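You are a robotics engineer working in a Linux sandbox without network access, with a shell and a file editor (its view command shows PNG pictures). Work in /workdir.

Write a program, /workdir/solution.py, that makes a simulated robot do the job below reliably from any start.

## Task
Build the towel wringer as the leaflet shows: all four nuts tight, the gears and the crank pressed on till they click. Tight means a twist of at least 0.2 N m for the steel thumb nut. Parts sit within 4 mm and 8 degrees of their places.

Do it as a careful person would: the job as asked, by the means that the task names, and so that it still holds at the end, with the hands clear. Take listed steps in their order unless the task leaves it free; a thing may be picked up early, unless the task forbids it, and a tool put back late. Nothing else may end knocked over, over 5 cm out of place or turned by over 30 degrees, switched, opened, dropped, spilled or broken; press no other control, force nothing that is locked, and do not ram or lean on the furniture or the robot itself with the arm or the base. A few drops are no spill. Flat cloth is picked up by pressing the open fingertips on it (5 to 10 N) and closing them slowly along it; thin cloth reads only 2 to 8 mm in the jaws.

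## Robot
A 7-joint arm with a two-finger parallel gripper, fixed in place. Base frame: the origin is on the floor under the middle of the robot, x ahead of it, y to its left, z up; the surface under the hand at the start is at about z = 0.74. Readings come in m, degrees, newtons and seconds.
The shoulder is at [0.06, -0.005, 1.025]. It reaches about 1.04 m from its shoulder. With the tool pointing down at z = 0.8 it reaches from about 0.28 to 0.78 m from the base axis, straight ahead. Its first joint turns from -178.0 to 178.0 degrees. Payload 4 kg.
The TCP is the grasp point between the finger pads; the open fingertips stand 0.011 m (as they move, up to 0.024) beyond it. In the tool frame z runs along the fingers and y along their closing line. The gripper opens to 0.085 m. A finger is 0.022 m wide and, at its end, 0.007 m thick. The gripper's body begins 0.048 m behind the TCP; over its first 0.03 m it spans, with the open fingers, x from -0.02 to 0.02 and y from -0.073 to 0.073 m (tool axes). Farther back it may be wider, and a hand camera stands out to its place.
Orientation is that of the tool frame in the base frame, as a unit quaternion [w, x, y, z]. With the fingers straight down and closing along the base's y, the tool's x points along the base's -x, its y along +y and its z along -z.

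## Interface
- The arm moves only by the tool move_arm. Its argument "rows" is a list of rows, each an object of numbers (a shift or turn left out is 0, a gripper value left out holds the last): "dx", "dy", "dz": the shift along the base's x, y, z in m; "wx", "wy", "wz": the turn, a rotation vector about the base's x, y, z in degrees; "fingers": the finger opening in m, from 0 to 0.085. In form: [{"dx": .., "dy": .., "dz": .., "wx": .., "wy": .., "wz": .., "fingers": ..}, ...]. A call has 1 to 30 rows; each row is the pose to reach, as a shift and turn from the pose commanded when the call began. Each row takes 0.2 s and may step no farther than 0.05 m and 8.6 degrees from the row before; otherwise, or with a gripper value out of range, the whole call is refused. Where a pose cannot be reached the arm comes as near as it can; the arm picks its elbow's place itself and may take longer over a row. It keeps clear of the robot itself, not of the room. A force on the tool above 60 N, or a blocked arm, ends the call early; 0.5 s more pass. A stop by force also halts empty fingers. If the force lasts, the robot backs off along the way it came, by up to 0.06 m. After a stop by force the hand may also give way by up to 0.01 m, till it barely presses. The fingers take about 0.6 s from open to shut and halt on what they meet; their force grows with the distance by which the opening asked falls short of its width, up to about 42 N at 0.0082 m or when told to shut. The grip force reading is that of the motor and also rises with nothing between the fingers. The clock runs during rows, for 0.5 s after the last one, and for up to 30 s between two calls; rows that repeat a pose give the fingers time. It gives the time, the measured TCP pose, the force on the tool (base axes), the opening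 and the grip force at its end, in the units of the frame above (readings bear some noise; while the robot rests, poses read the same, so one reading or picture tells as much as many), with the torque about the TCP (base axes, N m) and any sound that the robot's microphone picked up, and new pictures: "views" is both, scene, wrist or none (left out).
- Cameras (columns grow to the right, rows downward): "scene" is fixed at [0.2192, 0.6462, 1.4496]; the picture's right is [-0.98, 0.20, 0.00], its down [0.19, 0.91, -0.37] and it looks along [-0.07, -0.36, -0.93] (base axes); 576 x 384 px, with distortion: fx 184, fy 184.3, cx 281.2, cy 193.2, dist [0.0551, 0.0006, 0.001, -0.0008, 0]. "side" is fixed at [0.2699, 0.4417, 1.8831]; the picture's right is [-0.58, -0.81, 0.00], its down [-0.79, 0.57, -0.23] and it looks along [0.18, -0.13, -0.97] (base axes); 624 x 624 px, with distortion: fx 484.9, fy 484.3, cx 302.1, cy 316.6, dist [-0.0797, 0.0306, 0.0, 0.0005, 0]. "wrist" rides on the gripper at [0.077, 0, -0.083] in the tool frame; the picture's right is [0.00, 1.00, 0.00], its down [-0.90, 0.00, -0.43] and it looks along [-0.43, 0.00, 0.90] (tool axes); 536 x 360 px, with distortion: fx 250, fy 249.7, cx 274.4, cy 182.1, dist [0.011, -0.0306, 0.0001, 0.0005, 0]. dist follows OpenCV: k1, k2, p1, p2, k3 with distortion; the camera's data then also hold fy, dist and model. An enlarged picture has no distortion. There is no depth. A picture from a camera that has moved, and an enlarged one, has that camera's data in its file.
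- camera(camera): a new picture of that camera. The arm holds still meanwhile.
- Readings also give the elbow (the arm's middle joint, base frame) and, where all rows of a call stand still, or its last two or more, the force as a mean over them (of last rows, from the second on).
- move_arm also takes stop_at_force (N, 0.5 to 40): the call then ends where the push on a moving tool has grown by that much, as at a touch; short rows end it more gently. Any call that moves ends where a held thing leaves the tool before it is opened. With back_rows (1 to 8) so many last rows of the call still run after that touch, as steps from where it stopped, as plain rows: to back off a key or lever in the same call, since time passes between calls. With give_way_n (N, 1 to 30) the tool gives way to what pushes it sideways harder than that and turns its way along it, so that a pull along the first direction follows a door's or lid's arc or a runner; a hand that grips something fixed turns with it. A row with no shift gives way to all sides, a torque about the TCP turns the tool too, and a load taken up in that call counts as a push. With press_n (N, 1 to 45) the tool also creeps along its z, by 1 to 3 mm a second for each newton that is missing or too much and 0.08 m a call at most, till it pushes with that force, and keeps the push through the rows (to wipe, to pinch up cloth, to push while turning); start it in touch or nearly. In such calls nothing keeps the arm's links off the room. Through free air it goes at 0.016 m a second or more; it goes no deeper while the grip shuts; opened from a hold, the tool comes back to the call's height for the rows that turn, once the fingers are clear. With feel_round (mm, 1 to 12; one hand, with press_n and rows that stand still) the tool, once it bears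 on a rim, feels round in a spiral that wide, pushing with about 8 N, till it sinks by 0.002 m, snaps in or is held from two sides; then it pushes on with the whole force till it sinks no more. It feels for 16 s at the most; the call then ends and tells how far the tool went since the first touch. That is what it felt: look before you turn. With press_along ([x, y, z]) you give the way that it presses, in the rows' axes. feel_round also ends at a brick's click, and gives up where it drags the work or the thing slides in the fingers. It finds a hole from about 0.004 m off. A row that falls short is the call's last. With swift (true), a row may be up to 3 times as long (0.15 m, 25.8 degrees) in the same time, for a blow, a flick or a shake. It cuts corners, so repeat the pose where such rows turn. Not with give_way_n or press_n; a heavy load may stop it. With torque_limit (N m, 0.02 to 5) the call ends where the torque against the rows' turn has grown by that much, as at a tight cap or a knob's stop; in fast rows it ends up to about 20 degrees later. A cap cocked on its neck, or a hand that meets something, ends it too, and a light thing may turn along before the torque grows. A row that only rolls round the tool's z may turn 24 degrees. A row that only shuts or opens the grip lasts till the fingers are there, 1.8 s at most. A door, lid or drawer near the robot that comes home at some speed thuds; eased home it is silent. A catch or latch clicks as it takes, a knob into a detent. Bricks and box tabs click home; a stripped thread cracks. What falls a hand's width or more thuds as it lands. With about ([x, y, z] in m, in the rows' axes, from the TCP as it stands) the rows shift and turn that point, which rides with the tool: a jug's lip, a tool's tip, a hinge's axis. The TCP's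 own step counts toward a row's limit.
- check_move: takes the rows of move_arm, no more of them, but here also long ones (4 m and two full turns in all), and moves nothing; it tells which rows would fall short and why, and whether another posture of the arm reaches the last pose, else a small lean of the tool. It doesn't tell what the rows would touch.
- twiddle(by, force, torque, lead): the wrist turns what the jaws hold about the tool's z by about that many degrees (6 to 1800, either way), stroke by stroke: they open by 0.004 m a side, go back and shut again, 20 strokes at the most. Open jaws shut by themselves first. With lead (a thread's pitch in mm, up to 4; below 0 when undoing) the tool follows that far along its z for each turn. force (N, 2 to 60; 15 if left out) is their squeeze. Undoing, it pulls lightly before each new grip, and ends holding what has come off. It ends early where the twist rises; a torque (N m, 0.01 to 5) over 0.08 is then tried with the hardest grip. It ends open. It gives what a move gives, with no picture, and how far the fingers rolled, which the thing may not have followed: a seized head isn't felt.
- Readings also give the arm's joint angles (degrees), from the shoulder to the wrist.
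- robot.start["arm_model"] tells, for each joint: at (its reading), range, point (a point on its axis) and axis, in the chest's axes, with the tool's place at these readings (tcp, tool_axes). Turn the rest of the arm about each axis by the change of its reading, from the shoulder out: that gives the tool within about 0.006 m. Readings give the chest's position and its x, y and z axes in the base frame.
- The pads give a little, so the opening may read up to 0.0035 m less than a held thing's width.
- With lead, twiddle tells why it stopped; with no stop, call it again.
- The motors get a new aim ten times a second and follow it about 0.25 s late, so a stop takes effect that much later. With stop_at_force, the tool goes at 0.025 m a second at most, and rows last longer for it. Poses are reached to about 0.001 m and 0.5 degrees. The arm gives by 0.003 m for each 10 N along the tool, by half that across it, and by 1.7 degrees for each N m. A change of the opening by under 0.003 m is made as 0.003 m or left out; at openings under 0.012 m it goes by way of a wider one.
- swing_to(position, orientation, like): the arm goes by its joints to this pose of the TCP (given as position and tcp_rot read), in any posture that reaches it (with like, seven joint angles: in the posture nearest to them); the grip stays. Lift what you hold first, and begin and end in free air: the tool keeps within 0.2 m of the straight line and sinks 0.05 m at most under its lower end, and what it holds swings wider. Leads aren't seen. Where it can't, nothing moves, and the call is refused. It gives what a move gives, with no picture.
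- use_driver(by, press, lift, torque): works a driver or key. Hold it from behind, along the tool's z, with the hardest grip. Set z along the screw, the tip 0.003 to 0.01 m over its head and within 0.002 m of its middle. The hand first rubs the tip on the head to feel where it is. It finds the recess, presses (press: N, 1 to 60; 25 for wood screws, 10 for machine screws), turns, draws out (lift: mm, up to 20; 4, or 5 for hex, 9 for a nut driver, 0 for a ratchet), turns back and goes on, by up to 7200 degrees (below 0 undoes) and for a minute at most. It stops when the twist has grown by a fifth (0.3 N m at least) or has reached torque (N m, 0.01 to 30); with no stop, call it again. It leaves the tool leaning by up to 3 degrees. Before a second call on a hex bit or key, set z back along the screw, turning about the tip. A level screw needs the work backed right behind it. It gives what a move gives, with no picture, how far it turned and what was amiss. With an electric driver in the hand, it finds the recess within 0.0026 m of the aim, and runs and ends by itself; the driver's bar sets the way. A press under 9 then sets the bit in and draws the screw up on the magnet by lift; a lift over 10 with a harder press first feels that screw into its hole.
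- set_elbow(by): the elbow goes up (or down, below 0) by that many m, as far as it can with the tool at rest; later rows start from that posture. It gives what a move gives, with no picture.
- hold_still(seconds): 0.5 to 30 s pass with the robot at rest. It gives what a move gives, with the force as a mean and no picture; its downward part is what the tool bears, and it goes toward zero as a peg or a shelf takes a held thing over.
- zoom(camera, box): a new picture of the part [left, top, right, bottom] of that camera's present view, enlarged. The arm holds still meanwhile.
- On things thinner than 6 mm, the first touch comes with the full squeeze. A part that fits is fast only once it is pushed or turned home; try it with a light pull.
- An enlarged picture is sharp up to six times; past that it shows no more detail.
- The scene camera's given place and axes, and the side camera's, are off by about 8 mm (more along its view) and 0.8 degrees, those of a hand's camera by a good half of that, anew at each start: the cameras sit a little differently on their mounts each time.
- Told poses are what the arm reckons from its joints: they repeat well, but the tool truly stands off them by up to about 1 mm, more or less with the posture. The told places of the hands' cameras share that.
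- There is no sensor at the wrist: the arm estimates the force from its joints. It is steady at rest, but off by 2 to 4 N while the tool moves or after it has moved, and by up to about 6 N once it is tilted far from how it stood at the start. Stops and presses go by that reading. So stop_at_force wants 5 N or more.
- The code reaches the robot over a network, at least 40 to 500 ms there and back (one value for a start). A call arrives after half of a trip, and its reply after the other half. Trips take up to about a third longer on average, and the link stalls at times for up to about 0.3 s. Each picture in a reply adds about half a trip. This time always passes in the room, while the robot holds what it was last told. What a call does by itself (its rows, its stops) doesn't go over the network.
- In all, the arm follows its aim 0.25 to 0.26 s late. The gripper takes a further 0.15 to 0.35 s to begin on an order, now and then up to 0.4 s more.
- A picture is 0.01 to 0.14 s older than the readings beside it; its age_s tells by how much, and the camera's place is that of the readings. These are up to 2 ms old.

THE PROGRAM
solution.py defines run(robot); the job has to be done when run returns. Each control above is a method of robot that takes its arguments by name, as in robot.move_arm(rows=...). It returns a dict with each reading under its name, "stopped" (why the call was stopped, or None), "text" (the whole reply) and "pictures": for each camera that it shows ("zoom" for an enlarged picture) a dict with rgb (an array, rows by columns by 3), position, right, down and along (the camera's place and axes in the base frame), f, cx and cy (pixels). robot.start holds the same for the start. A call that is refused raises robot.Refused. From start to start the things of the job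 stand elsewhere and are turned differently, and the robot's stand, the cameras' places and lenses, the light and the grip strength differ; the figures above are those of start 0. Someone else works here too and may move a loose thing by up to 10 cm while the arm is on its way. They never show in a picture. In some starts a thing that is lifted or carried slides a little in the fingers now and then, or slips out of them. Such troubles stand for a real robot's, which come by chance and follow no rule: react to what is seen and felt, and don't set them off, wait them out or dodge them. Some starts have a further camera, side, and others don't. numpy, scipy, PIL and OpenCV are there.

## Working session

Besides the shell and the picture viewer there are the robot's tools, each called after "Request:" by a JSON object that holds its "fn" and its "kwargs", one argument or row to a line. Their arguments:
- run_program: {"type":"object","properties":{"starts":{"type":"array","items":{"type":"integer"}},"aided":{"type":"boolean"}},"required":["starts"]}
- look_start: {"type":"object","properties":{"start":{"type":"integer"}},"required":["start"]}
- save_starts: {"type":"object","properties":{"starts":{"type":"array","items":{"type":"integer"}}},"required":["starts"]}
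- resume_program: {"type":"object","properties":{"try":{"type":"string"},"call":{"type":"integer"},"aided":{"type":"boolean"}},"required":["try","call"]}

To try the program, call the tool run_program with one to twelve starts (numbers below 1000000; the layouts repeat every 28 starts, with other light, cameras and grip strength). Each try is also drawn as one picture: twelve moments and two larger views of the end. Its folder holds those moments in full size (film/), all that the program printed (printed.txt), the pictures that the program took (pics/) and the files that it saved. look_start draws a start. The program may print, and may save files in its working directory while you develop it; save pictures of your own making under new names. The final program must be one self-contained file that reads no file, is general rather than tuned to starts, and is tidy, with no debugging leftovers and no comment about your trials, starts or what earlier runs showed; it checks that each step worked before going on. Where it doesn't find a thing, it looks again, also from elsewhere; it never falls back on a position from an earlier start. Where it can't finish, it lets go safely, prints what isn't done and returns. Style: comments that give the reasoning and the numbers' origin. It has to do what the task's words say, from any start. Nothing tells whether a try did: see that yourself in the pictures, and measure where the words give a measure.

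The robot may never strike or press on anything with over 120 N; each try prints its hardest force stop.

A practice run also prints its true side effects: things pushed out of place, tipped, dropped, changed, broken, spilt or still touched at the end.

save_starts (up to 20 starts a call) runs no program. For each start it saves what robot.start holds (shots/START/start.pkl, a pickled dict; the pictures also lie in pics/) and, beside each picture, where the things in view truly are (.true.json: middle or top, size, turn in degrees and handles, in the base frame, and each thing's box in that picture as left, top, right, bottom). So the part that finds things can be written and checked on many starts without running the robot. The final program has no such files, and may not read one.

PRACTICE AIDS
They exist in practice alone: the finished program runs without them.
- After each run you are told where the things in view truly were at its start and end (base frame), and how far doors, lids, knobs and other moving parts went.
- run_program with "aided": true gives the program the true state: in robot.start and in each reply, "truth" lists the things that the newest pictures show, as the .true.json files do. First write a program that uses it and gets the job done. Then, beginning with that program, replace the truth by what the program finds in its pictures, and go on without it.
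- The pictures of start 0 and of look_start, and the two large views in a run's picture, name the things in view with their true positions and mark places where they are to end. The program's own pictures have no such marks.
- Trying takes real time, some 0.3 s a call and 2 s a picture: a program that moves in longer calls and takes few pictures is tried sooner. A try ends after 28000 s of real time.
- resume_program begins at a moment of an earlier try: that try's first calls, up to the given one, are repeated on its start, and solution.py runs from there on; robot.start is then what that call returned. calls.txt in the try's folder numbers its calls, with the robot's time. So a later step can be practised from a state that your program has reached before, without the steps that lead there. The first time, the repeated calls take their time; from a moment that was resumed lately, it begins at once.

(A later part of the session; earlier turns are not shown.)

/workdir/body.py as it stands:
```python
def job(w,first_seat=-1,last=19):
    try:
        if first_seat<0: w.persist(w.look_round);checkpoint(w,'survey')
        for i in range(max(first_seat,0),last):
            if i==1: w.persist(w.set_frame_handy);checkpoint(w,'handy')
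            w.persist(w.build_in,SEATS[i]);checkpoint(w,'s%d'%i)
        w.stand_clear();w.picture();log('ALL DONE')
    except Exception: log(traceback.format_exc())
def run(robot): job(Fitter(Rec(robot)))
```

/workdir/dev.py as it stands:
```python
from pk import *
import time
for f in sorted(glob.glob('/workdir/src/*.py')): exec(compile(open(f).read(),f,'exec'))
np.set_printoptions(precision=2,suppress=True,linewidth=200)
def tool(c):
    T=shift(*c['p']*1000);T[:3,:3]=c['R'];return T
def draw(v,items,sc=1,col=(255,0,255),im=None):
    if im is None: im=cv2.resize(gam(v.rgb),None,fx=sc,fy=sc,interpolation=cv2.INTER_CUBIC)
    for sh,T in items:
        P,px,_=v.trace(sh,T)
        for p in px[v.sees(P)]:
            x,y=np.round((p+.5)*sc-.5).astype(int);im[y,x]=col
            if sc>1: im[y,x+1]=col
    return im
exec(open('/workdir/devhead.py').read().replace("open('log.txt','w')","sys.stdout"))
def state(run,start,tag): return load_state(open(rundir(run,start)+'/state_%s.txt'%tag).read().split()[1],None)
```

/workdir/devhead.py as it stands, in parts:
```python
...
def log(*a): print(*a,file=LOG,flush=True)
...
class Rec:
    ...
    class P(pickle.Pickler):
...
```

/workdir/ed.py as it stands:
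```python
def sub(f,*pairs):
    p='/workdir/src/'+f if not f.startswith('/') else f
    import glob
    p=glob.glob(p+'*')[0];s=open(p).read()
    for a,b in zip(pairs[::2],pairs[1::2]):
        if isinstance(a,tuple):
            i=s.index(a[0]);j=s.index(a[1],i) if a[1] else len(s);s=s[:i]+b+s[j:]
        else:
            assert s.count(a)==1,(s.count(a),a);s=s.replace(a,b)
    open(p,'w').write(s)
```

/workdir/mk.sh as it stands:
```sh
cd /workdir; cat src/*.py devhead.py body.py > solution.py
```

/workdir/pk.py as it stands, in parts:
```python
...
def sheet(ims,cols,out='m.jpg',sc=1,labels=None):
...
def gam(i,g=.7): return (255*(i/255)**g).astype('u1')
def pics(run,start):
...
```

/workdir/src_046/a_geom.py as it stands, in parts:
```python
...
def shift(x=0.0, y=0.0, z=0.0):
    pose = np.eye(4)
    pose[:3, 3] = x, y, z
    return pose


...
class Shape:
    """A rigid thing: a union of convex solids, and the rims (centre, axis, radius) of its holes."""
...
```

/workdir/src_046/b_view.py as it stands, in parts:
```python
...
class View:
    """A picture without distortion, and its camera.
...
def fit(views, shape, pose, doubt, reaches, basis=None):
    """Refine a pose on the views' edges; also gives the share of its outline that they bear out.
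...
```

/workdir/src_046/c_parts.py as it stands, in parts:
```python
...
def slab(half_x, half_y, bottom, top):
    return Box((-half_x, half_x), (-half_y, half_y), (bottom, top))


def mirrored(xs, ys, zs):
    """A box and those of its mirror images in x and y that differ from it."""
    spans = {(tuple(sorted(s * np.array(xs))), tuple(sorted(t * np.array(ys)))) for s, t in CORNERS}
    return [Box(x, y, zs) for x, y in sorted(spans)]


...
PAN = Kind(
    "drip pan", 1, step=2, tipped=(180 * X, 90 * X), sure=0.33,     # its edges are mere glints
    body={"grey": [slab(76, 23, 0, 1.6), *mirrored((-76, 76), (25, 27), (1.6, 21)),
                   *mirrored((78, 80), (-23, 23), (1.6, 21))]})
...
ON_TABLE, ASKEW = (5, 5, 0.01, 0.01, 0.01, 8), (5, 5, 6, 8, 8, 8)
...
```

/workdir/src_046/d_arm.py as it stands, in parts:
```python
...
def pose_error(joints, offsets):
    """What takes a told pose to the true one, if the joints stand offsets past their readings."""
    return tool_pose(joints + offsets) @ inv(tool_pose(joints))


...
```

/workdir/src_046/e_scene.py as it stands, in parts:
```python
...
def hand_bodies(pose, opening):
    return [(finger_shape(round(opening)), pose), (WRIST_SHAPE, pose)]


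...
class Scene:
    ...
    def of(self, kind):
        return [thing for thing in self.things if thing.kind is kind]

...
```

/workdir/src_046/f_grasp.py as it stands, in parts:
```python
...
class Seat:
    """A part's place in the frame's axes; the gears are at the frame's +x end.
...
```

```bash
cd /workdir; cat > t.py <<'EOF'
exec(open('dev.py').read())
import re
data=[]
for d in sorted(glob.glob('runs/04[2-4]_start*')):
    run,st=int(d[5:8]),int(d.split('start')[1])
    if len(glob.glob(d+'/pics/*png'))<50 or not os.path.exists(d+'/state_s0.txt'): continue
    w=state(run,st,'s0');P=pics(run,st);L=open(d+'/log.txt').read().split('== checkpoint s0')[0].split('\n')
    ks=[k for k,l in enumerate(L) if l.startswith('close_up drip')]
    def view(k):
        c=P[int(L[k-1].split()[-1])];c['rgb']=c['rgb'];e=pose_error(c['q'],w.arm.offsets);v=View(c,w.white,w.mount,e);v.hand=hand_bodies(e@tool(c),c['width']*1000)[:1];v.blockers=[w.scene.frame.body];return v
    w0=state(run,st,'survey')
    data.append((view(ks[-1]),w.scene.of(PAN)[0].pose,view(ks[-3]),w0.scene.of(PAN)[0].pose))
for hw,hl,top,th in [(27,80,21,2),(27,80,22,2),(27,80,23,2),(27.5,80.5,22,2),(27.5,81,22,2),(28,81,22,2),(28,81,22,2.5),(27.5,80.5,22,2.5),(27.5,81,22,2.5),(28,81.5,22,3)]:
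    S=Shape([slab(76,23,0,1.6),*mirrored((-76,76),(hw-th,hw),(1.6,top)),*mirrored((hl-th,hl),(-23,23),(1.6,top))],step=2)
    R=[]
    for v,home,v2,lay in data:
        p,s=fit([v],S,home,(1,1,2,1,1,1),(3,2,1.2,.8,.8));p2,s2=fit([v2],S,lay,(5,5,2,.01,.01,8),(5,3,2,1.2,.8,.8));p3,s3=fit([v2],S,lay,ON_TABLE,(5,3,2,1.2,.8,.8))
        R.append([(p-home)[2,3],s,(p2-lay)[2,3],s2,s3])
    print(hw,hl,top,th,np.median(R,0),np.std(R,0))
EOF
python t.py
```

```text
27 80 21 2 [2.51 0.58 0.59 0.49 0.48] [0.89 0.03 0.57 0.03 0.03]
27 80 22 2 [1.82 0.56 0.21 0.49 0.48] [0.9  0.04 0.64 0.03 0.03]
27 80 23 2 [ 0.87  0.54 -0.47  0.47  0.45] [0.95 0.04 0.8  0.03 0.04]
27.5 80.5 22 2 [-0.62  0.57 -1.76  0.5   0.47] [0.97 0.06 0.93 0.05 0.03]
27.5 81 22 2 [-0.75  0.59 -1.43  0.5   0.47] [0.92 0.06 0.5  0.05 0.04]
28 81 22 2 [-2.72  0.65 -1.35  0.51  0.47] [1.85 0.09 1.07 0.04 0.03]
28 81 22 2.5 [-1.69  0.58 -1.1   0.45  0.43] [0.87 0.07 1.06 0.03 0.03]
27.5 80.5 22 2.5 [ 0.32  0.51 -0.79  0.43  0.43] [0.8  0.03 0.94 0.03 0.04]
27.5 81 22 2.5 [ 0.27  0.51 -0.72  0.44  0.42] [0.8  0.04 0.73 0.04 0.04]
28 81.5 22 3 [ 0.36  0.46 -0.97  0.42  0.39] [1.08 0.04 0.72 0.03 0.03]
```

```bash
cd /workdir; python - <<'EOF'
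from ed import sub
sub('c_','''*mirrored((-76, 76), (25, 27), (1.6, 21)),
                   *mirrored((78, 80), (-23, 23), (1.6, 21))]})''','''*mirrored((-76, 76), (25.2, 27.2), (1.6, 22)),
                   *mirrored((78.4, 80.4), (-23, 23), (1.6, 22))]})''')
sub('f_','Seat(PAN, shift(z=12), 3)','Seat(PAN, shift(z=12), 5)')
EOF
sed -i 's/^for hw,hl,top,th in .*/for hw,hl,top,th in [(27.2,80.4,22,2)]:/' t.py; python t.py
python - <<'EOF'
from pk import *
ims=[];lab=[]
for d in sorted(glob.glob('runs/047_start*')):
    F=sorted(glob.glob(d+'/pics/*zoom.png'),key=lambda f:int(os.path.basename(f).split('_')[0]))
    ims.append(gam(cv2.imread(F[-1])[...,::-1]));lab.append(d[-3:])
sheet(ims,4,sc=.7,labels=lab)
EOF
sh mk.sh
```

```text
27.2 80.4 22 2 [ 0.68  0.56 -0.47  0.51  0.48] [0.98 0.04 0.66 0.04 0.04]
```

View /workdir/m.jpg

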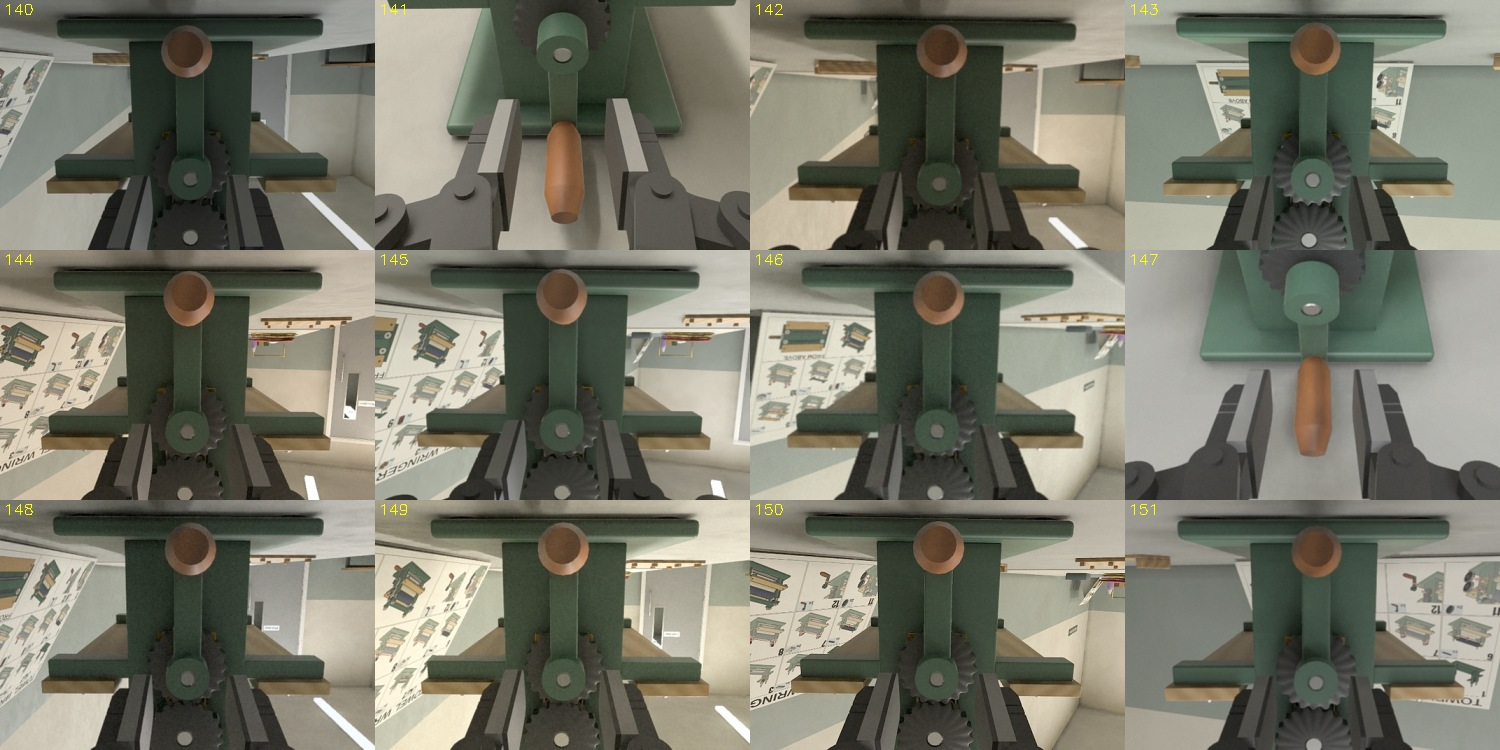

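Request:
{"fn": "run_program", "kwargs": {
  "starts": [152,153,154,155,156,157,158,159,160,161,162,163]
}}

```text
start 152: the program ran to its end; ended at 2385 s after 1005 calls; force stops 0; side effects: none; picture: runs/048_start152/film.png
truly, at the start (base frame, m): wringer frame middle [0.335, 0.549, 0.841], turned -130.0 degrees; drip pan middle [0.168, 0.448, 0.751], turned -36.0 degrees; bearing block middle [0.476, 0.28, 0.753], turned 87.0 degrees; pressure saddle middle [0.427, 0.377, 0.752], turned 53.0 degrees; coil spring middle [0.492, 0.428, 0.753], turned 28.0 degrees; bearing block middle [0.522, 0.132, 0.753], turned -43.0 degrees; pressure saddle middle [0.443, 0.172, 0.752], turned 177.0 degrees; coil spring middle [0.256, 0.361, 0.753], turned 36.0 degrees; lower roller middle [0.009, 0.657, 0.768], turned -130.0 degrees; upper roller middle [0.054, 0.724, 0.768], turned -131.0 degrees; feed board middle [0.153, 0.817, 0.762], turned -38.0 degrees; feed board middle [0.2, 0.877, 0.762], turned -38.0 degrees; bridge middle [0.618, 0.408, 0.762], turned -46.0 degrees; steel thumb nut middle [0.728, 0.41, 0.747], turned 20.0 degrees; steel thumb nut middle [0.295, 0.335, 0.747], turned 119.0 degrees; steel thumb nut middle [0.399, 0.306, 0.747], turned -97.0 degrees
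truly, at the end (base frame, m): wringer frame middle [0.359, 0.452, 0.841], turned -89.0 degrees; drip pan middle [0.36, 0.453, 0.763], turned -89.0 degrees; bearing block middle [0.362, 0.352, 0.818], turned 91.0 degrees; pressure saddle middle [0.362, 0.353, 0.89], turned 91.0 degrees; coil spring middle [0.356, 0.552, 0.905], turned 64.0 degrees; bearing block middle [0.357, 0.553, 0.818], turned -89.0 degrees; pressure saddle middle [0.357, 0.553, 0.89], turned 91.0 degrees; coil spring middle [0.363, 0.353, 0.905], turned -24.0 degrees; lower roller middle [0.36, 0.439, 0.823], turned -179.0 degrees; upper roller middle [0.36, 0.448, 0.866], turned -179.0 degrees; feed board middle [0.426, 0.455, 0.839], turned -88.0 degrees; feed board middle [0.293, 0.451, 0.839], turned 91.0 degrees; bridge middle [0.36, 0.453, 0.924], turned -89.0 degrees; steel thumb nut middle [0.329, 0.551, 0.935], turned 69.0 degrees; steel thumb nut middle [0.334, 0.351, 0.935], turned 103.0 degrees; steel thumb nut middle [0.39, 0.353, 0.935], turned -110.0 degrees

start 153: the program ran to its end; ended at 2627 s after 1159 calls; force stops 0; side effects: none; picture: runs/048_start153/film.png
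truly, at the start (base frame, m): wringer frame middle [0.444, 0.495, 0.841], turned -135.0 degrees; drip pan middle [0.423, 0.233, 0.751], turned -135.0 degrees; bearing block middle [0.664, 0.09, 0.753], turned 129.0 degrees; pressure saddle middle [0.633, 0.439, 0.752], turned -80.0 degrees; coil spring middle [0.569, 0.288, 0.753], turned 15.0 degrees; bearing block middle [0.514, 0.189, 0.753], turned -60.0 degrees; pressure saddle middle [0.476, 0.118, 0.752], turned -86.0 degrees; coil spring middle [0.542, 0.232, 0.753], turned -131.0 degrees; lower roller middle [0.099, 0.529, 0.768], turned -149.0 degrees; upper roller middle [0.163, 0.578, 0.768], turned -150.0 degrees; feed board middle [0.225, 0.672, 0.762], turned -51.0 degrees; feed board middle [0.284, 0.72, 0.762], turned -51.0 degrees; bridge middle [0.747, 0.173, 0.762], turned -43.0 degrees; steel thumb nut middle [0.328, 0.334, 0.747], turned 72.0 degrees; steel thumb nut middle [0.532, 0.081, 0.747], turned -25.0 degrees; steel thumb nut middle [0.768, 0.323, 0.747], turned -115.0 degrees
truly, at the end (base frame, m): wringer frame middle [0.435, 0.388, 0.841], turned -100.0 degrees; drip pan middle [0.436, 0.389, 0.763], turned -100.0 degrees; bearing block middle [0.418, 0.29, 0.818], turned 80.0 degrees; pressure saddle middle [0.453, 0.487, 0.89], turned -100.0 degrees; coil spring middle [0.419, 0.29, 0.905], turned 44.0 degrees; bearing block middle [0.452, 0.488, 0.818], turned -100.0 degrees; pressure saddle middle [0.419, 0.29, 0.89], turned -100.0 degrees; coil spring middle [0.453, 0.488, 0.905], turned -81.0 degrees; lower roller middle [0.432, 0.375, 0.823], turned 170.0 degrees; upper roller middle [0.436, 0.384, 0.866], turned 170.0 degrees; feed board middle [0.501, 0.377, 0.839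], turned -100.0 degrees; feed board middle [0.371, 0.4, 0.839], turned -100.0 degrees; bridge middle [0.435, 0.388, 0.924], turned -100.0 degrees; steel thumb nut middle [0.425, 0.492, 0.935], turned -41.0 degrees; steel thumb nut middle [0.391, 0.295, 0.935], turned -5.0 degrees; steel thumb nut middle [0.48, 0.482, 0.935], turned -58.0 degrees

start 154: the program ran to its end; ended at 1877 s after 798 calls; force stops 0; side effects: none; picture: runs/048_start154/film.png
truly, at the start (base frame, m): wringer frame middle [0.565, 0.224, 0.841], turned 1.0 degrees; drip pan middle [0.367, 0.135, 0.751], turned -89.0 degrees; bearing block middle [0.335, -0.19, 0.753], turned -179.0 degrees; pressure saddle middle [0.449, -0.401, 0.752], turned -17.0 degrees; coil spring middle [0.433, -0.021, 0.753], turned -42.0 degrees; bearing block middle [0.567, 0.011, 0.753], turned -161.0 degrees; pressure saddle middle [0.572, -0.3, 0.752], turned -110.0 degrees; coil spring middle [0.448, 0.043, 0.753], turned 138.0 degrees; lower roller middle [0.371, 0.451, 0.768], turned -168.0 degrees; upper roller middle [0.448, 0.476, 0.768], turned -169.0 degrees; feed board middle [0.535, 0.473, 0.762], turned -90.0 degrees; feed board middle [0.611, 0.473, 0.762], turned -90.0 degrees; bridge middle [0.656, -0.146, 0.762], turned -95.0 degrees; steel thumb nut middle [0.363, -0.356, 0.747], turned 135.0 degrees; steel thumb nut middle [0.309, -0.286, 0.747], turned 88.0 degrees; steel thumb nut middle [0.572, -0.135, 0.747], turned 154.0 degrees
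truly, at the end (base frame, m): wringer frame middle [0.568, 0.192, 0.841], turned -15.0 degrees; drip pan middle [0.569, 0.192, 0.763], turned -15.0 degrees; bearing block middle [0.666, 0.167, 0.818], turned -15.0 degrees; pressure saddle middle [0.666, 0.167, 0.89], turned 165.0 degrees; coil spring middle [0.666, 0.168, 0.905], turned -33.0 degrees; bearing block middle [0.472, 0.218, 0.818], turned -15.0 degrees; pressure saddle middle [0.472, 0.217, 0.89], turned -15.0 degrees; coil spring middle [0.472, 0.218, 0.905], turned -176.0 degrees; lower roller middle [0.556, 0.196, 0.823], turned 75.0 degrees; upper roller middle [0.564, 0.193, 0.866], turned 75.0 degrees; feed board middle [0.552, 0.129, 0.839], turned 165.0 degrees; feed board middle [0.586, 0.256, 0.839], turned 165.0 degrees; bridge middle [0.569, 0.192, 0.924], turned -15.0 degrees; steel thumb nut middle [0.479, 0.245, 0.935], turned 158.0 degrees; steel thumb nut middle [0.658, 0.14, 0.935], turned 108.0 degrees; steel thumb nut middle [0.672, 0.194, 0.935], turned 141.0 degrees

start 155: the program ran to its end; ended at 2024 s after 741 calls; force stops 0; side effects: none; picture: runs/048_start155/film.png
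truly, at the start (base frame, m): wringer frame middle [0.346, 0.431, 0.841], turned -45.0 degrees; drip pan middle [0.258, 0.261, 0.751], turned -42.0 degrees; bearing block middle [0.344, 0.609, 0.753], turned -32.0 degrees; pressure saddle middle [0.478, 0.54, 0.752], turned 58.0 degrees; coil spring middle [0.443, 0.056, 0.753], turned 141.0 degrees; bearing block middle [0.715, 0.254, 0.753], turned 129.0 degrees; pressure saddle middle [0.26, 0.351, 0.752], turned -8.0 degrees; coil spring middle [0.542, 0.491, 0.753], turned 62.0 degrees; lower roller middle [0.055, 0.545, 0.768], turned -139.0 degrees; upper roller middle [0.111, 0.603, 0.768], turned -140.0 degrees; feed board middle [0.226, 0.766, 0.762], turned -63.0 degrees; feed board middle [0.294, 0.8, 0.762], turned -63.0 degrees; bridge middle [0.573, 0.266, 0.762], turned -49.0 degrees; steel thumb nut middle [0.569, 0.1, 0.747], turned 33.0 degrees; steel thumb nut middle [0.476, 0.127, 0.747], turned 64.0 degrees; steel thumb nut middle [0.406, 0.24, 0.747], turned -125.0 degrees
truly, at the end (base frame, m): wringer frame middle [0.346, 0.431, 0.841], turned -45.0 degrees; drip pan middle [0.346, 0.432, 0.763], turned -45.0 degrees; bearing block middle [0.416, 0.361, 0.818], turned -45.0 degrees; pressure saddle middle [0.417, 0.362, 0.89], turned 135.0 degrees; coil spring middle [0.275, 0.502, 0.905], turned 178.0 degrees; bearing block middle [0.275, 0.502, 0.818], turned 135.0 degrees; pressure saddle middle [0.275, 0.503, 0.89], turned -45.0 degrees; coil spring middle [0.418, 0.361, 0.905], turned 76.0 degrees; lower roller middle [0.355, 0.422, 0.823], turned -135.0 degrees; upper roller middle [0.35, 0.429, 0.866], turned -135.0 degrees; feed board middle [0.392, 0.479, 0.839], turned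 -45.0 degrees; feed board middle [0.3, 0.385, 0.839], turned -45.0 degrees; bridge middle [0.347, 0.432, 0.924], turned -45.0 degrees; steel thumb nut middle [0.295, 0.522, 0.935], turned 74.0 degrees; steel thumb nut middle [0.437, 0.381, 0.935], turned 49.0 degrees; steel thumb nut middle [0.397, 0.341, 0.935], turned -87.0 degrees

start 156: the program ran to its end; ended at 2458 s after 1029 calls; force stops 0; side effects: none; picture: runs/048_start156/film.png
truly, at the start (base frame, m): wringer frame middle [0.609, 0.265, 0.841], turned 165.0 degrees; drip pan middle [0.38, 0.292, 0.751], turned -91.0 degrees; bearing block middle [0.874, -0.061, 0.753], turned -131.0 degrees; pressure saddle middle [0.608, -0.259, 0.752], turned -120.0 degrees; coil spring middle [0.575, 0.005, 0.753], turned 32.0 degrees; bearing block middle [0.439, -0.311, 0.753], turned 93.0 degrees; pressure saddle middle [0.392, 0.058, 0.752], turned 161.0 degrees; coil spring middle [0.624, 0.08, 0.753], turned 62.0 degrees; lower roller middle [0.381, 0.534, 0.768], turned -169.0 degrees; upper roller middle [0.458, 0.557, 0.768], turned -170.0 degrees; feed board middle [0.589, 0.569, 0.762], turned -109.0 degrees; feed board middle [0.66, 0.545, 0.762], turned -109.0 degrees; bridge middle [0.665, -0.1, 0.762], turned -90.0 degrees; steel thumb nut middle [0.37, -0.091, 0.747], turned 164.0 degrees; steel thumb nut middle [0.446, -0.136, 0.747], turned 55.0 degrees; steel thumb nut middle [0.451, -0.215, 0.747], turned -85.0 degrees
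truly, at the end (base frame, m): wringer frame middle [0.561, 0.274, 0.841], turned 164.0 degrees; drip pan middle [0.562, 0.274, 0.763], turned -16.0 degrees; bearing block middle [0.658, 0.247, 0.818], turned 164.0 degrees; pressure saddle middle [0.465, 0.3, 0.89], turned -16.0 degrees; coil spring middle [0.658, 0.246, 0.905], turned -175.0 degrees; bearing block middle [0.465, 0.301, 0.818], turned 164.0 degrees; pressure saddle middle [0.658, 0.246, 0.89], turned -16.0 degrees; coil spring middle [0.466, 0.3, 0.905], turned 76.0 degrees; lower roller middle [0.548, 0.278, 0.823], turned 74.0 degrees; upper roller middle [0.557, 0.274, 0.866], turned 74.0 degrees; feed board middle [0.544, 0.21, 0.839], turned 165.0 degrees; feed board middle [0.58, 0.337, 0.839], turned 164.0 degrees; bridge middle [0.561, 0.273, 0.924], turned -16.0 degrees; steel thumb nut middle [0.65, 0.22, 0.935], turned -162.0 degrees; steel thumb nut middle [0.665, 0.273, 0.935], turned -118.0 degrees; steel thumb nut middle [0.472, 0.328, 0.935], turned -66.0 degrees

start 157: the program ran to its end; ended at 1943 s after 802 calls; force stops 0; side effects: none; picture: runs/048_start157/film.png
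truly, at the start (base frame, m): wringer frame middle [0.525, 0.079, 0.841], turned -95.0 degrees; drip pan middle [0.349, 0.085, 0.751], turned -78.0 degrees; bearing block middle [0.32, -0.231, 0.753], turned 39.0 degrees; pressure saddle middle [0.662, 0.046, 0.752], turned -91.0 degrees; coil spring middle [0.384, -0.05, 0.753], turned 128.0 degrees; bearing block middle [0.409, -0.16, 0.753], turned 96.0 degrees; pressure saddle middle [0.518, -0.107, 0.752], turned 75.0 degrees; coil spring middle [0.709, -0.182, 0.753], turned -152.0 degrees; lower roller middle [0.376, 0.4, 0.768], turned -171.0 degrees; upper roller middle [0.454, 0.421, 0.768], turned -172.0 degrees; feed board middle [0.59, 0.341, 0.762], turned -84.0 degrees; feed board middle [0.665, 0.349, 0.762], turned -84.0 degrees; bridge middle [0.615, -0.25, 0.762], turned -90.0 degrees; steel thumb nut middle [0.668, -0.09, 0.747], turned 127.0 degrees; steel thumb nut middle [0.325, -0.326, 0.747], turned -164.0 degrees; steel thumb nut middle [0.376, -0.358, 0.747], turned -41.0 degrees
truly, at the end (base frame, m): wringer frame middle [0.525, 0.079, 0.841], turned -95.0 degrees; drip pan middle [0.525, 0.08, 0.763], turned 85.0 degrees; bearing block middle [0.533, 0.18, 0.818], turned 85.0 degrees; pressure saddle middle [0.517, -0.02, 0.89], turned -95.0 degrees; coil spring middle [0.533, 0.179, 0.905], turned -171.0 degrees; bearing block middle [0.517, -0.02, 0.818], turned 85.0 degrees; pressure saddle middle [0.534, 0.18, 0.89], turned 85.0 degrees; coil spring middle [0.516, -0.02, 0.905], turned -164.0 degrees; lower roller middle [0.523, 0.066, 0.823], turned 175.0 degrees; upper roller middle [0.525, 0.075, 0.866], turned 175.0 degrees; feed board middle [0.59, 0.074, 0.839],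 turned -95.0 degrees; feed board middle [0.459, 0.085, 0.839], turned -95.0 degrees; bridge middle [0.525, 0.08, 0.924], turned 85.0 degrees; steel thumb nut middle [0.544, -0.023, 0.935], turned 128.0 degrees; steel thumb nut middle [0.561, 0.177, 0.935], turned -90.0 degrees; steel thumb nut middle [0.488, -0.018, 0.935], turned -9.0 degrees

start 158: the program ran to its end; ended at 2286 s after 853 calls; force stops 0; side effects: none; picture: runs/048_start158/film.png
truly, at the start (base frame, m): wringer frame middle [0.609, 0.189, 0.841], turned -169.0 degrees; drip pan middle [0.368, 0.176, 0.751], turned 102.0 degrees; bearing block middle [0.422, -0.169, 0.753], turned 89.0 degrees; pressure saddle middle [0.378, -0.022, 0.752], turned 46.0 degrees; coil spring middle [0.706, 0.003, 0.753], turned 158.0 degrees; bearing block middle [0.489, -0.1, 0.753], turned 17.0 degrees; pressure saddle middle [0.552, -0.099, 0.752], turned -38.0 degrees; coil spring middle [0.451, 0.018, 0.753], turned 40.0 degrees; lower roller middle [0.428, 0.465, 0.768], turned -174.0 degrees; upper roller middle [0.507, 0.481, 0.768], turned -175.0 degrees; feed board middle [0.651, 0.493, 0.762], turned -86.0 degrees; feed board middle [0.727, 0.498, 0.762], turned -86.0 degrees; bridge middle [0.657, -0.15, 0.762], turned -90.0 degrees; steel thumb nut middle [0.635, 0.032, 0.747], turned -124.0 degrees; steel thumb nut middle [0.405, -0.26, 0.747], turned 177.0 degrees; steel thumb nut middle [0.558, -0.043, 0.747], turned -41.0 degrees
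truly, at the end (base frame, m): wringer frame middle [0.549, 0.222, 0.841], turned 167.0 degrees; drip pan middle [0.549, 0.223, 0.763], turned 167.0 degrees; bearing block middle [0.452, 0.245, 0.818], turned 167.0 degrees; pressure saddle middle [0.647, 0.199, 0.89], turned -13.0 degrees; coil spring middle [0.452, 0.246, 0.905], turned -136.0 degrees; bearing block middle [0.647, 0.2, 0.818], turned 167.0 degrees; pressure saddle middle [0.452, 0.245, 0.89], turned -13.0 degrees; coil spring middle [0.646, 0.199, 0.905], turned 104.0 degrees; lower roller middle [0.536, 0.226, 0.823], turned 77.0 degrees; upper roller middle [0.544, 0.223, 0.866], turned 77.0 degrees; feed board middle [0.535, 0.159, 0.839], turned 167.0 degrees; feed board middle [0.565, 0.287, 0.839], turned 167.0 degrees; bridge middle [0.548, 0.223, 0.924], turned -13.0 degrees; steel thumb nut middle [0.445, 0.218, 0.935], turned -153.0 degrees; steel thumb nut middle [0.653, 0.227, 0.935], turned -116.0 degrees; steel thumb nut middle [0.64, 0.172, 0.935], turned -57.0 degrees

start 159: the program ran to its end; ended at 2025 s after 844 calls; force stops 0; side effects: none; picture: runs/048_start159/film.png
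truly, at the start (base frame, m): wringer frame middle [0.492, 0.137, 0.841], turned 86.0 degrees; drip pan middle [0.352, 0.166, 0.751], turned -93.0 degrees; bearing block middle [0.645, 0.161, 0.753], turned -8.0 degrees; pressure saddle middle [0.299, -0.258, 0.752], turned 178.0 degrees; coil spring middle [0.371, -0.049, 0.753], turned 105.0 degrees; bearing block middle [0.382, -0.2, 0.753], turned -47.0 degrees; pressure saddle middle [0.519, -0.04, 0.752], turned -89.0 degrees; coil spring middle [0.395, -0.251, 0.753], turned 92.0 degrees; lower roller middle [0.386, 0.452, 0.768], turned -176.0 degrees; upper roller middle [0.465, 0.466, 0.768], turned -177.0 degrees; feed board middle [0.54, 0.479, 0.762], turned -91.0 degrees; feed board middle [0.616, 0.478, 0.762], turned -91.0 degrees; bridge middle [0.644, -0.157, 0.762], turned -71.0 degrees; steel thumb nut middle [0.407, -0.119, 0.747], turned 66.0 degrees; steel thumb nut middle [0.629, 0.074, 0.747], turned -51.0 degrees; steel thumb nut middle [0.46, -0.113, 0.747], turned 136.0 degrees
truly, at the end (base frame, m): wringer frame middle [0.492, 0.137, 0.841], turned 86.0 degrees; drip pan middle [0.492, 0.136, 0.763], turned 86.0 degrees; bearing block middle [0.485, 0.038, 0.818], turned -94.0 degrees; pressure saddle middle [0.485, 0.037, 0.89], turned -94.0 degrees; coil spring middle [0.499, 0.237, 0.905], turned 99.0 degrees; bearing block middle [0.499, 0.237, 0.818], turned -94.0 degrees; pressure saddle middle [0.499, 0.237, 0.89], turned 87.0 degrees; coil spring middle [0.486, 0.037, 0.905], turned 155.0 degrees; lower roller middle [0.491, 0.123, 0.823], turned 176.0 degrees; upper roller middle [0.492, 0.133, 0.866], turned 176.0 degrees; feed board middle [0.427, 0.142, 0.839],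 turned -94.0 degrees; feed board middle [0.558, 0.133, 0.839], turned -94.0 degrees; bridge middle [0.493, 0.137, 0.924], turned 86.0 degrees; steel thumb nut middle [0.527, 0.235, 0.935], turned 123.0 degrees; steel thumb nut middle [0.471, 0.239, 0.935], turned -57.0 degrees; steel thumb nut middle [0.457, 0.039, 0.935], turned 167.0 degrees

start 160: the program ran to its end; ended at 538 s after 146 calls; force stops 0; side effects: none; picture: runs/048_start160/film.png
truly, at the start (base frame, m): wringer frame middle [0.36, 0.544, 0.841], turned -45.0 degrees; drip pan middle [0.187, 0.47, 0.751], turned -12.0 degrees; bearing block middle [0.284, 0.303, 0.753], turned -111.0 degrees; pressure saddle middle [0.667, 0.562, 0.752], turned -86.0 degrees; coil spring middle [0.514, 0.454, 0.753], turned 125.0 degrees; bearing block middle [0.555, 0.181, 0.753], turned -168.0 degrees; pressure saddle middle [0.579, 0.521, 0.752], turned -150.0 degrees; coil spring middle [0.602, 0.26, 0.753], turned 2.0 degrees; lower roller middle [0.011, 0.626, 0.768], turned -114.0 degrees; upper roller middle [0.037, 0.702, 0.768], turned -115.0 degrees; feed board middle [0.145, 0.765, 0.762], turned -53.0 degrees; feed board middle [0.205, 0.81, 0.762], turned -53.0 degrees; bridge middle [0.636, 0.362, 0.762], turned -41.0 degrees; steel thumb nut middle [0.592, 0.141, 0.747], turned 106.0 degrees; steel thumb nut middle [0.642, 0.048, 0.747], turned 167.0 degrees; steel thumb nut middle [0.449, 0.239, 0.747], turned -133.0 degrees
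truly, at the end (base frame, m): wringer frame middle [0.36, 0.544, 0.841], turned -45.0 degrees; drip pan middle [0.113, 0.504, 0.751], turned -13.0 degrees; bearing block middle [0.284, 0.303, 0.753], turned -111.0 degrees; pressure saddle middle [0.667, 0.562, 0.752], turned -86.0 degrees; coil spring middle [0.514, 0.454, 0.753], turned 125.0 degrees; bearing block middle [0.555, 0.181, 0.753], turned -168.0 degrees; pressure saddle middle [0.579, 0.521, 0.752], turned -150.0 degrees; coil spring middle [0.602, 0.26, 0.753], turned 2.0 degrees; lower roller middle [0.011, 0.626, 0.768], turned -114.0 degrees; upper roller middle [0.037, 0.702, 0.768], turned -115.0 degrees; feed board middle [0.145, 0.765, 0.762], turned -53.0 degrees; feed board middle [0.205, 0.81, 0.762], turned -53.0 degrees; bridge middle [0.636, 0.362, 0.762], turned -41.0 degrees; steel thumb nut middle [0.592, 0.141, 0.747], turned 106.0 degrees; steel thumb nut middle [0.642, 0.048, 0.747], turned 167.0 degrees; steel thumb nut middle [0.449, 0.239, 0.747], turned -133.0 degrees

start 161: the program ran to its end; ended at 2113 s after 843 calls; force stops 0; side effects: none; picture: runs/048_start161/film.png
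truly, at the start (base frame, m): wringer frame middle [0.328, 0.439, 0.841], turned -45.0 degrees; drip pan middle [0.201, 0.344, 0.751], turned -58.0 degrees; bearing block middle [0.553, 0.423, 0.753], turned -51.0 degrees; pressure saddle middle [0.39, 0.586, 0.752], turned 81.0 degrees; coil spring middle [0.579, 0.186, 0.753], turned -93.0 degrees; bearing block middle [0.468, 0.161, 0.753], turned -100.0 degrees; pressure saddle middle [0.492, 0.035, 0.752], turned -174.0 degrees; coil spring middle [0.387, 0.144, 0.753], turned 163.0 degrees; lower roller middle [0.019, 0.525, 0.768], turned -138.0 degrees; upper roller middle [0.073, 0.586, 0.768], turned -138.0 degrees; feed board middle [0.147, 0.678, 0.762], turned -64.0 degrees; feed board middle [0.215, 0.711, 0.762], turned -64.0 degrees; bridge middle [0.655, 0.271, 0.762], turned -41.0 degrees; steel thumb nut middle [0.573, 0.496, 0.747], turned -84.0 degrees; steel thumb nut middle [0.417, 0.25, 0.747], turned 141.0 degrees; steel thumb nut middle [0.309, 0.176, 0.747], turned -136.0 degrees
truly, at the end (base frame, m): wringer frame middle [0.328, 0.44, 0.841], turned -45.0 degrees; drip pan middle [0.327, 0.44, 0.763], turned 135.0 degrees; bearing block middle [0.398, 0.369, 0.818], turned -45.0 degrees; pressure saddle middle [0.257, 0.51, 0.89], turned 136.0 degrees; coil spring middle [0.399, 0.37, 0.905], turned -90.0 degrees; bearing block middle [0.256, 0.51, 0.818], turned 135.0 degrees; pressure saddle middle [0.399, 0.37, 0.89], turned -45.0 degrees; coil spring middle [0.257, 0.51, 0.905], turned 178.0 degrees; lower roller middle [0.337, 0.43, 0.823], turned -135.0 degrees; upper roller middle [0.331, 0.437, 0.866], turned -135.0 degrees; feed board middle [0.282, 0.392, 0.839],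 turned -44.0 degrees; feed board middle [0.374, 0.487, 0.839], turned -44.0 degrees; bridge middle [0.328, 0.44, 0.924], turned -45.0 degrees; steel thumb nut middle [0.276, 0.53, 0.935], turned -60.0 degrees; steel thumb nut middle [0.379, 0.349, 0.935], turned 102.0 degrees; steel thumb nut middle [0.237, 0.49, 0.935], turned -101.0 degrees

start 162: the program ran to its end; ended at 2101 s after 895 calls; force stops 0; side effects: none; picture: runs/048_start162/film.png
truly, at the start (base frame, m): wringer frame middle [0.616, 0.238, 0.841], turned -82.0 degrees; drip pan middle [0.423, 0.237, 0.751], turned -95.0 degrees; bearing block middle [0.545, -0.105, 0.753], turned -167.0 degrees; pressure saddle middle [0.416, -0.085, 0.752], turned 158.0 degrees; coil spring middle [0.582, -0.196, 0.753], turned -2.0 degrees; bearing block middle [0.453, -0.255, 0.753], turned 61.0 degrees; pressure saddle middle [0.753, 0.186, 0.752], turned -93.0 degrees; coil spring middle [0.785, 0.084, 0.753], turned -150.0 degrees; lower roller middle [0.44, 0.504, 0.768], turned -174.0 degrees; upper roller middle [0.519, 0.52, 0.768], turned -175.0 degrees; feed board middle [0.662, 0.519, 0.762], turned -88.0 degrees; feed board middle [0.738, 0.522, 0.762], turned -88.0 degrees; bridge middle [0.715, -0.1, 0.762], turned -90.0 degrees; steel thumb nut middle [0.642, 0.067, 0.747], turned 134.0 degrees; steel thumb nut middle [0.614, 0.014, 0.747], turned -39.0 degrees; steel thumb nut middle [0.924, 0.04, 0.747], turned -128.0 degrees
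truly, at the end (base frame, m): wringer frame middle [0.616, 0.238, 0.841], turned -82.0 degrees; drip pan middle [0.616, 0.237, 0.763], turned 98.0 degrees; bearing block middle [0.63, 0.139, 0.818], turned -82.0 degrees; pressure saddle middle [0.629, 0.139, 0.89], turned 98.0 degrees; coil spring middle [0.63, 0.139, 0.905], turned 55.0 degrees; bearing block middle [0.602, 0.337, 0.818], turned 98.0 degrees; pressure saddle middle [0.602, 0.337, 0.89], turned -82.0 degrees; coil spring middle [0.602, 0.337, 0.905], turned -140.0 degrees; lower roller middle [0.617, 0.224, 0.823], turned -172.0 degrees; upper roller middle [0.617, 0.233, 0.866], turned -172.0 degrees; feed board middle [0.682, 0.247, 0.839], turned -82.0 degrees; feed board middle [0.551, 0.228, 0.839], turned -82.0 degrees; bridge middle [0.616, 0.237, 0.924], turned 98.0 degrees; steel thumb nut middle [0.63, 0.34, 0.935], turned -143.0 degrees; steel thumb nut middle [0.657, 0.142, 0.935], turned -72.0 degrees; steel thumb nut middle [0.574, 0.333, 0.935], turned 77.0 degrees

start 163: the program ran to its end; ended at 2028 s after 801 calls; force stops 0; side effects: none; picture: runs/048_start163/film.png
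truly, at the start (base frame, m): wringer frame middle [0.653, 0.145, 0.841], turned 93.0 degrees; drip pan middle [0.459, 0.178, 0.751], turned -20.0 degrees; bearing block middle [0.579, -0.271, 0.753], turned 123.0 degrees; pressure saddle middle [0.485, 0.006, 0.752], turned -65.0 degrees; coil spring middle [0.487, -0.438, 0.753], turned -25.0 degrees; bearing block middle [0.632, -0.029, 0.753], turned -107.0 degrees; pressure saddle middle [0.564, -0.121, 0.752], turned -110.0 degrees; coil spring middle [0.572, -0.192, 0.753], turned 105.0 degrees; lower roller middle [0.417, 0.447, 0.768], turned 171.0 degrees; upper roller middle [0.498, 0.442, 0.768], turned 170.0 degrees; feed board middle [0.612, 0.424, 0.762], turned -81.0 degrees; feed board middle [0.687, 0.437, 0.762], turned -81.0 degrees; bridge middle [0.665, -0.2, 0.762], turned -90.0 degrees; steel thumb nut middle [0.728, -0.072, 0.747], turned 55.0 degrees; steel thumb nut middle [0.378, -0.297, 0.747], turned -180.0 degrees; steel thumb nut middle [0.474, 0.094, 0.747], turned -14.0 degrees
truly, at the end (base frame, m): wringer frame middle [0.653, 0.145, 0.841], turned 93.0 degrees; drip pan middle [0.653, 0.146, 0.763], turned -87.0 degrees; bearing block middle [0.657, 0.046, 0.818], turned 93.0 degrees; pressure saddle middle [0.648, 0.245, 0.89], turned -87.0 degrees; coil spring middle [0.656, 0.045, 0.905], turned -2.0 degrees; bearing block middle [0.649, 0.246, 0.818], turned 93.0 degrees; pressure saddle middle [0.657, 0.045, 0.89], turned -87.0 degrees; coil spring middle [0.648, 0.245, 0.905], turned 178.0 degrees; lower roller middle [0.653, 0.132, 0.823], turned -177.0 degrees; upper roller middle [0.654, 0.141, 0.866], turned -178.0 degrees; feed board middle [0.72, 0.148,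 0.839], turned -88.0 degrees; feed board middle [0.587, 0.142, 0.839], turned -87.0 degrees; bridge middle [0.653, 0.145, 0.924], turned 93.0 degrees; steel thumb nut middle [0.686, 0.046, 0.935], turned 66.0 degrees; steel thumb nut middle [0.63, 0.044, 0.935], turned -129.0 degrees; steel thumb nut middle [0.621, 0.244, 0.935], turned -55.0 degrees
```

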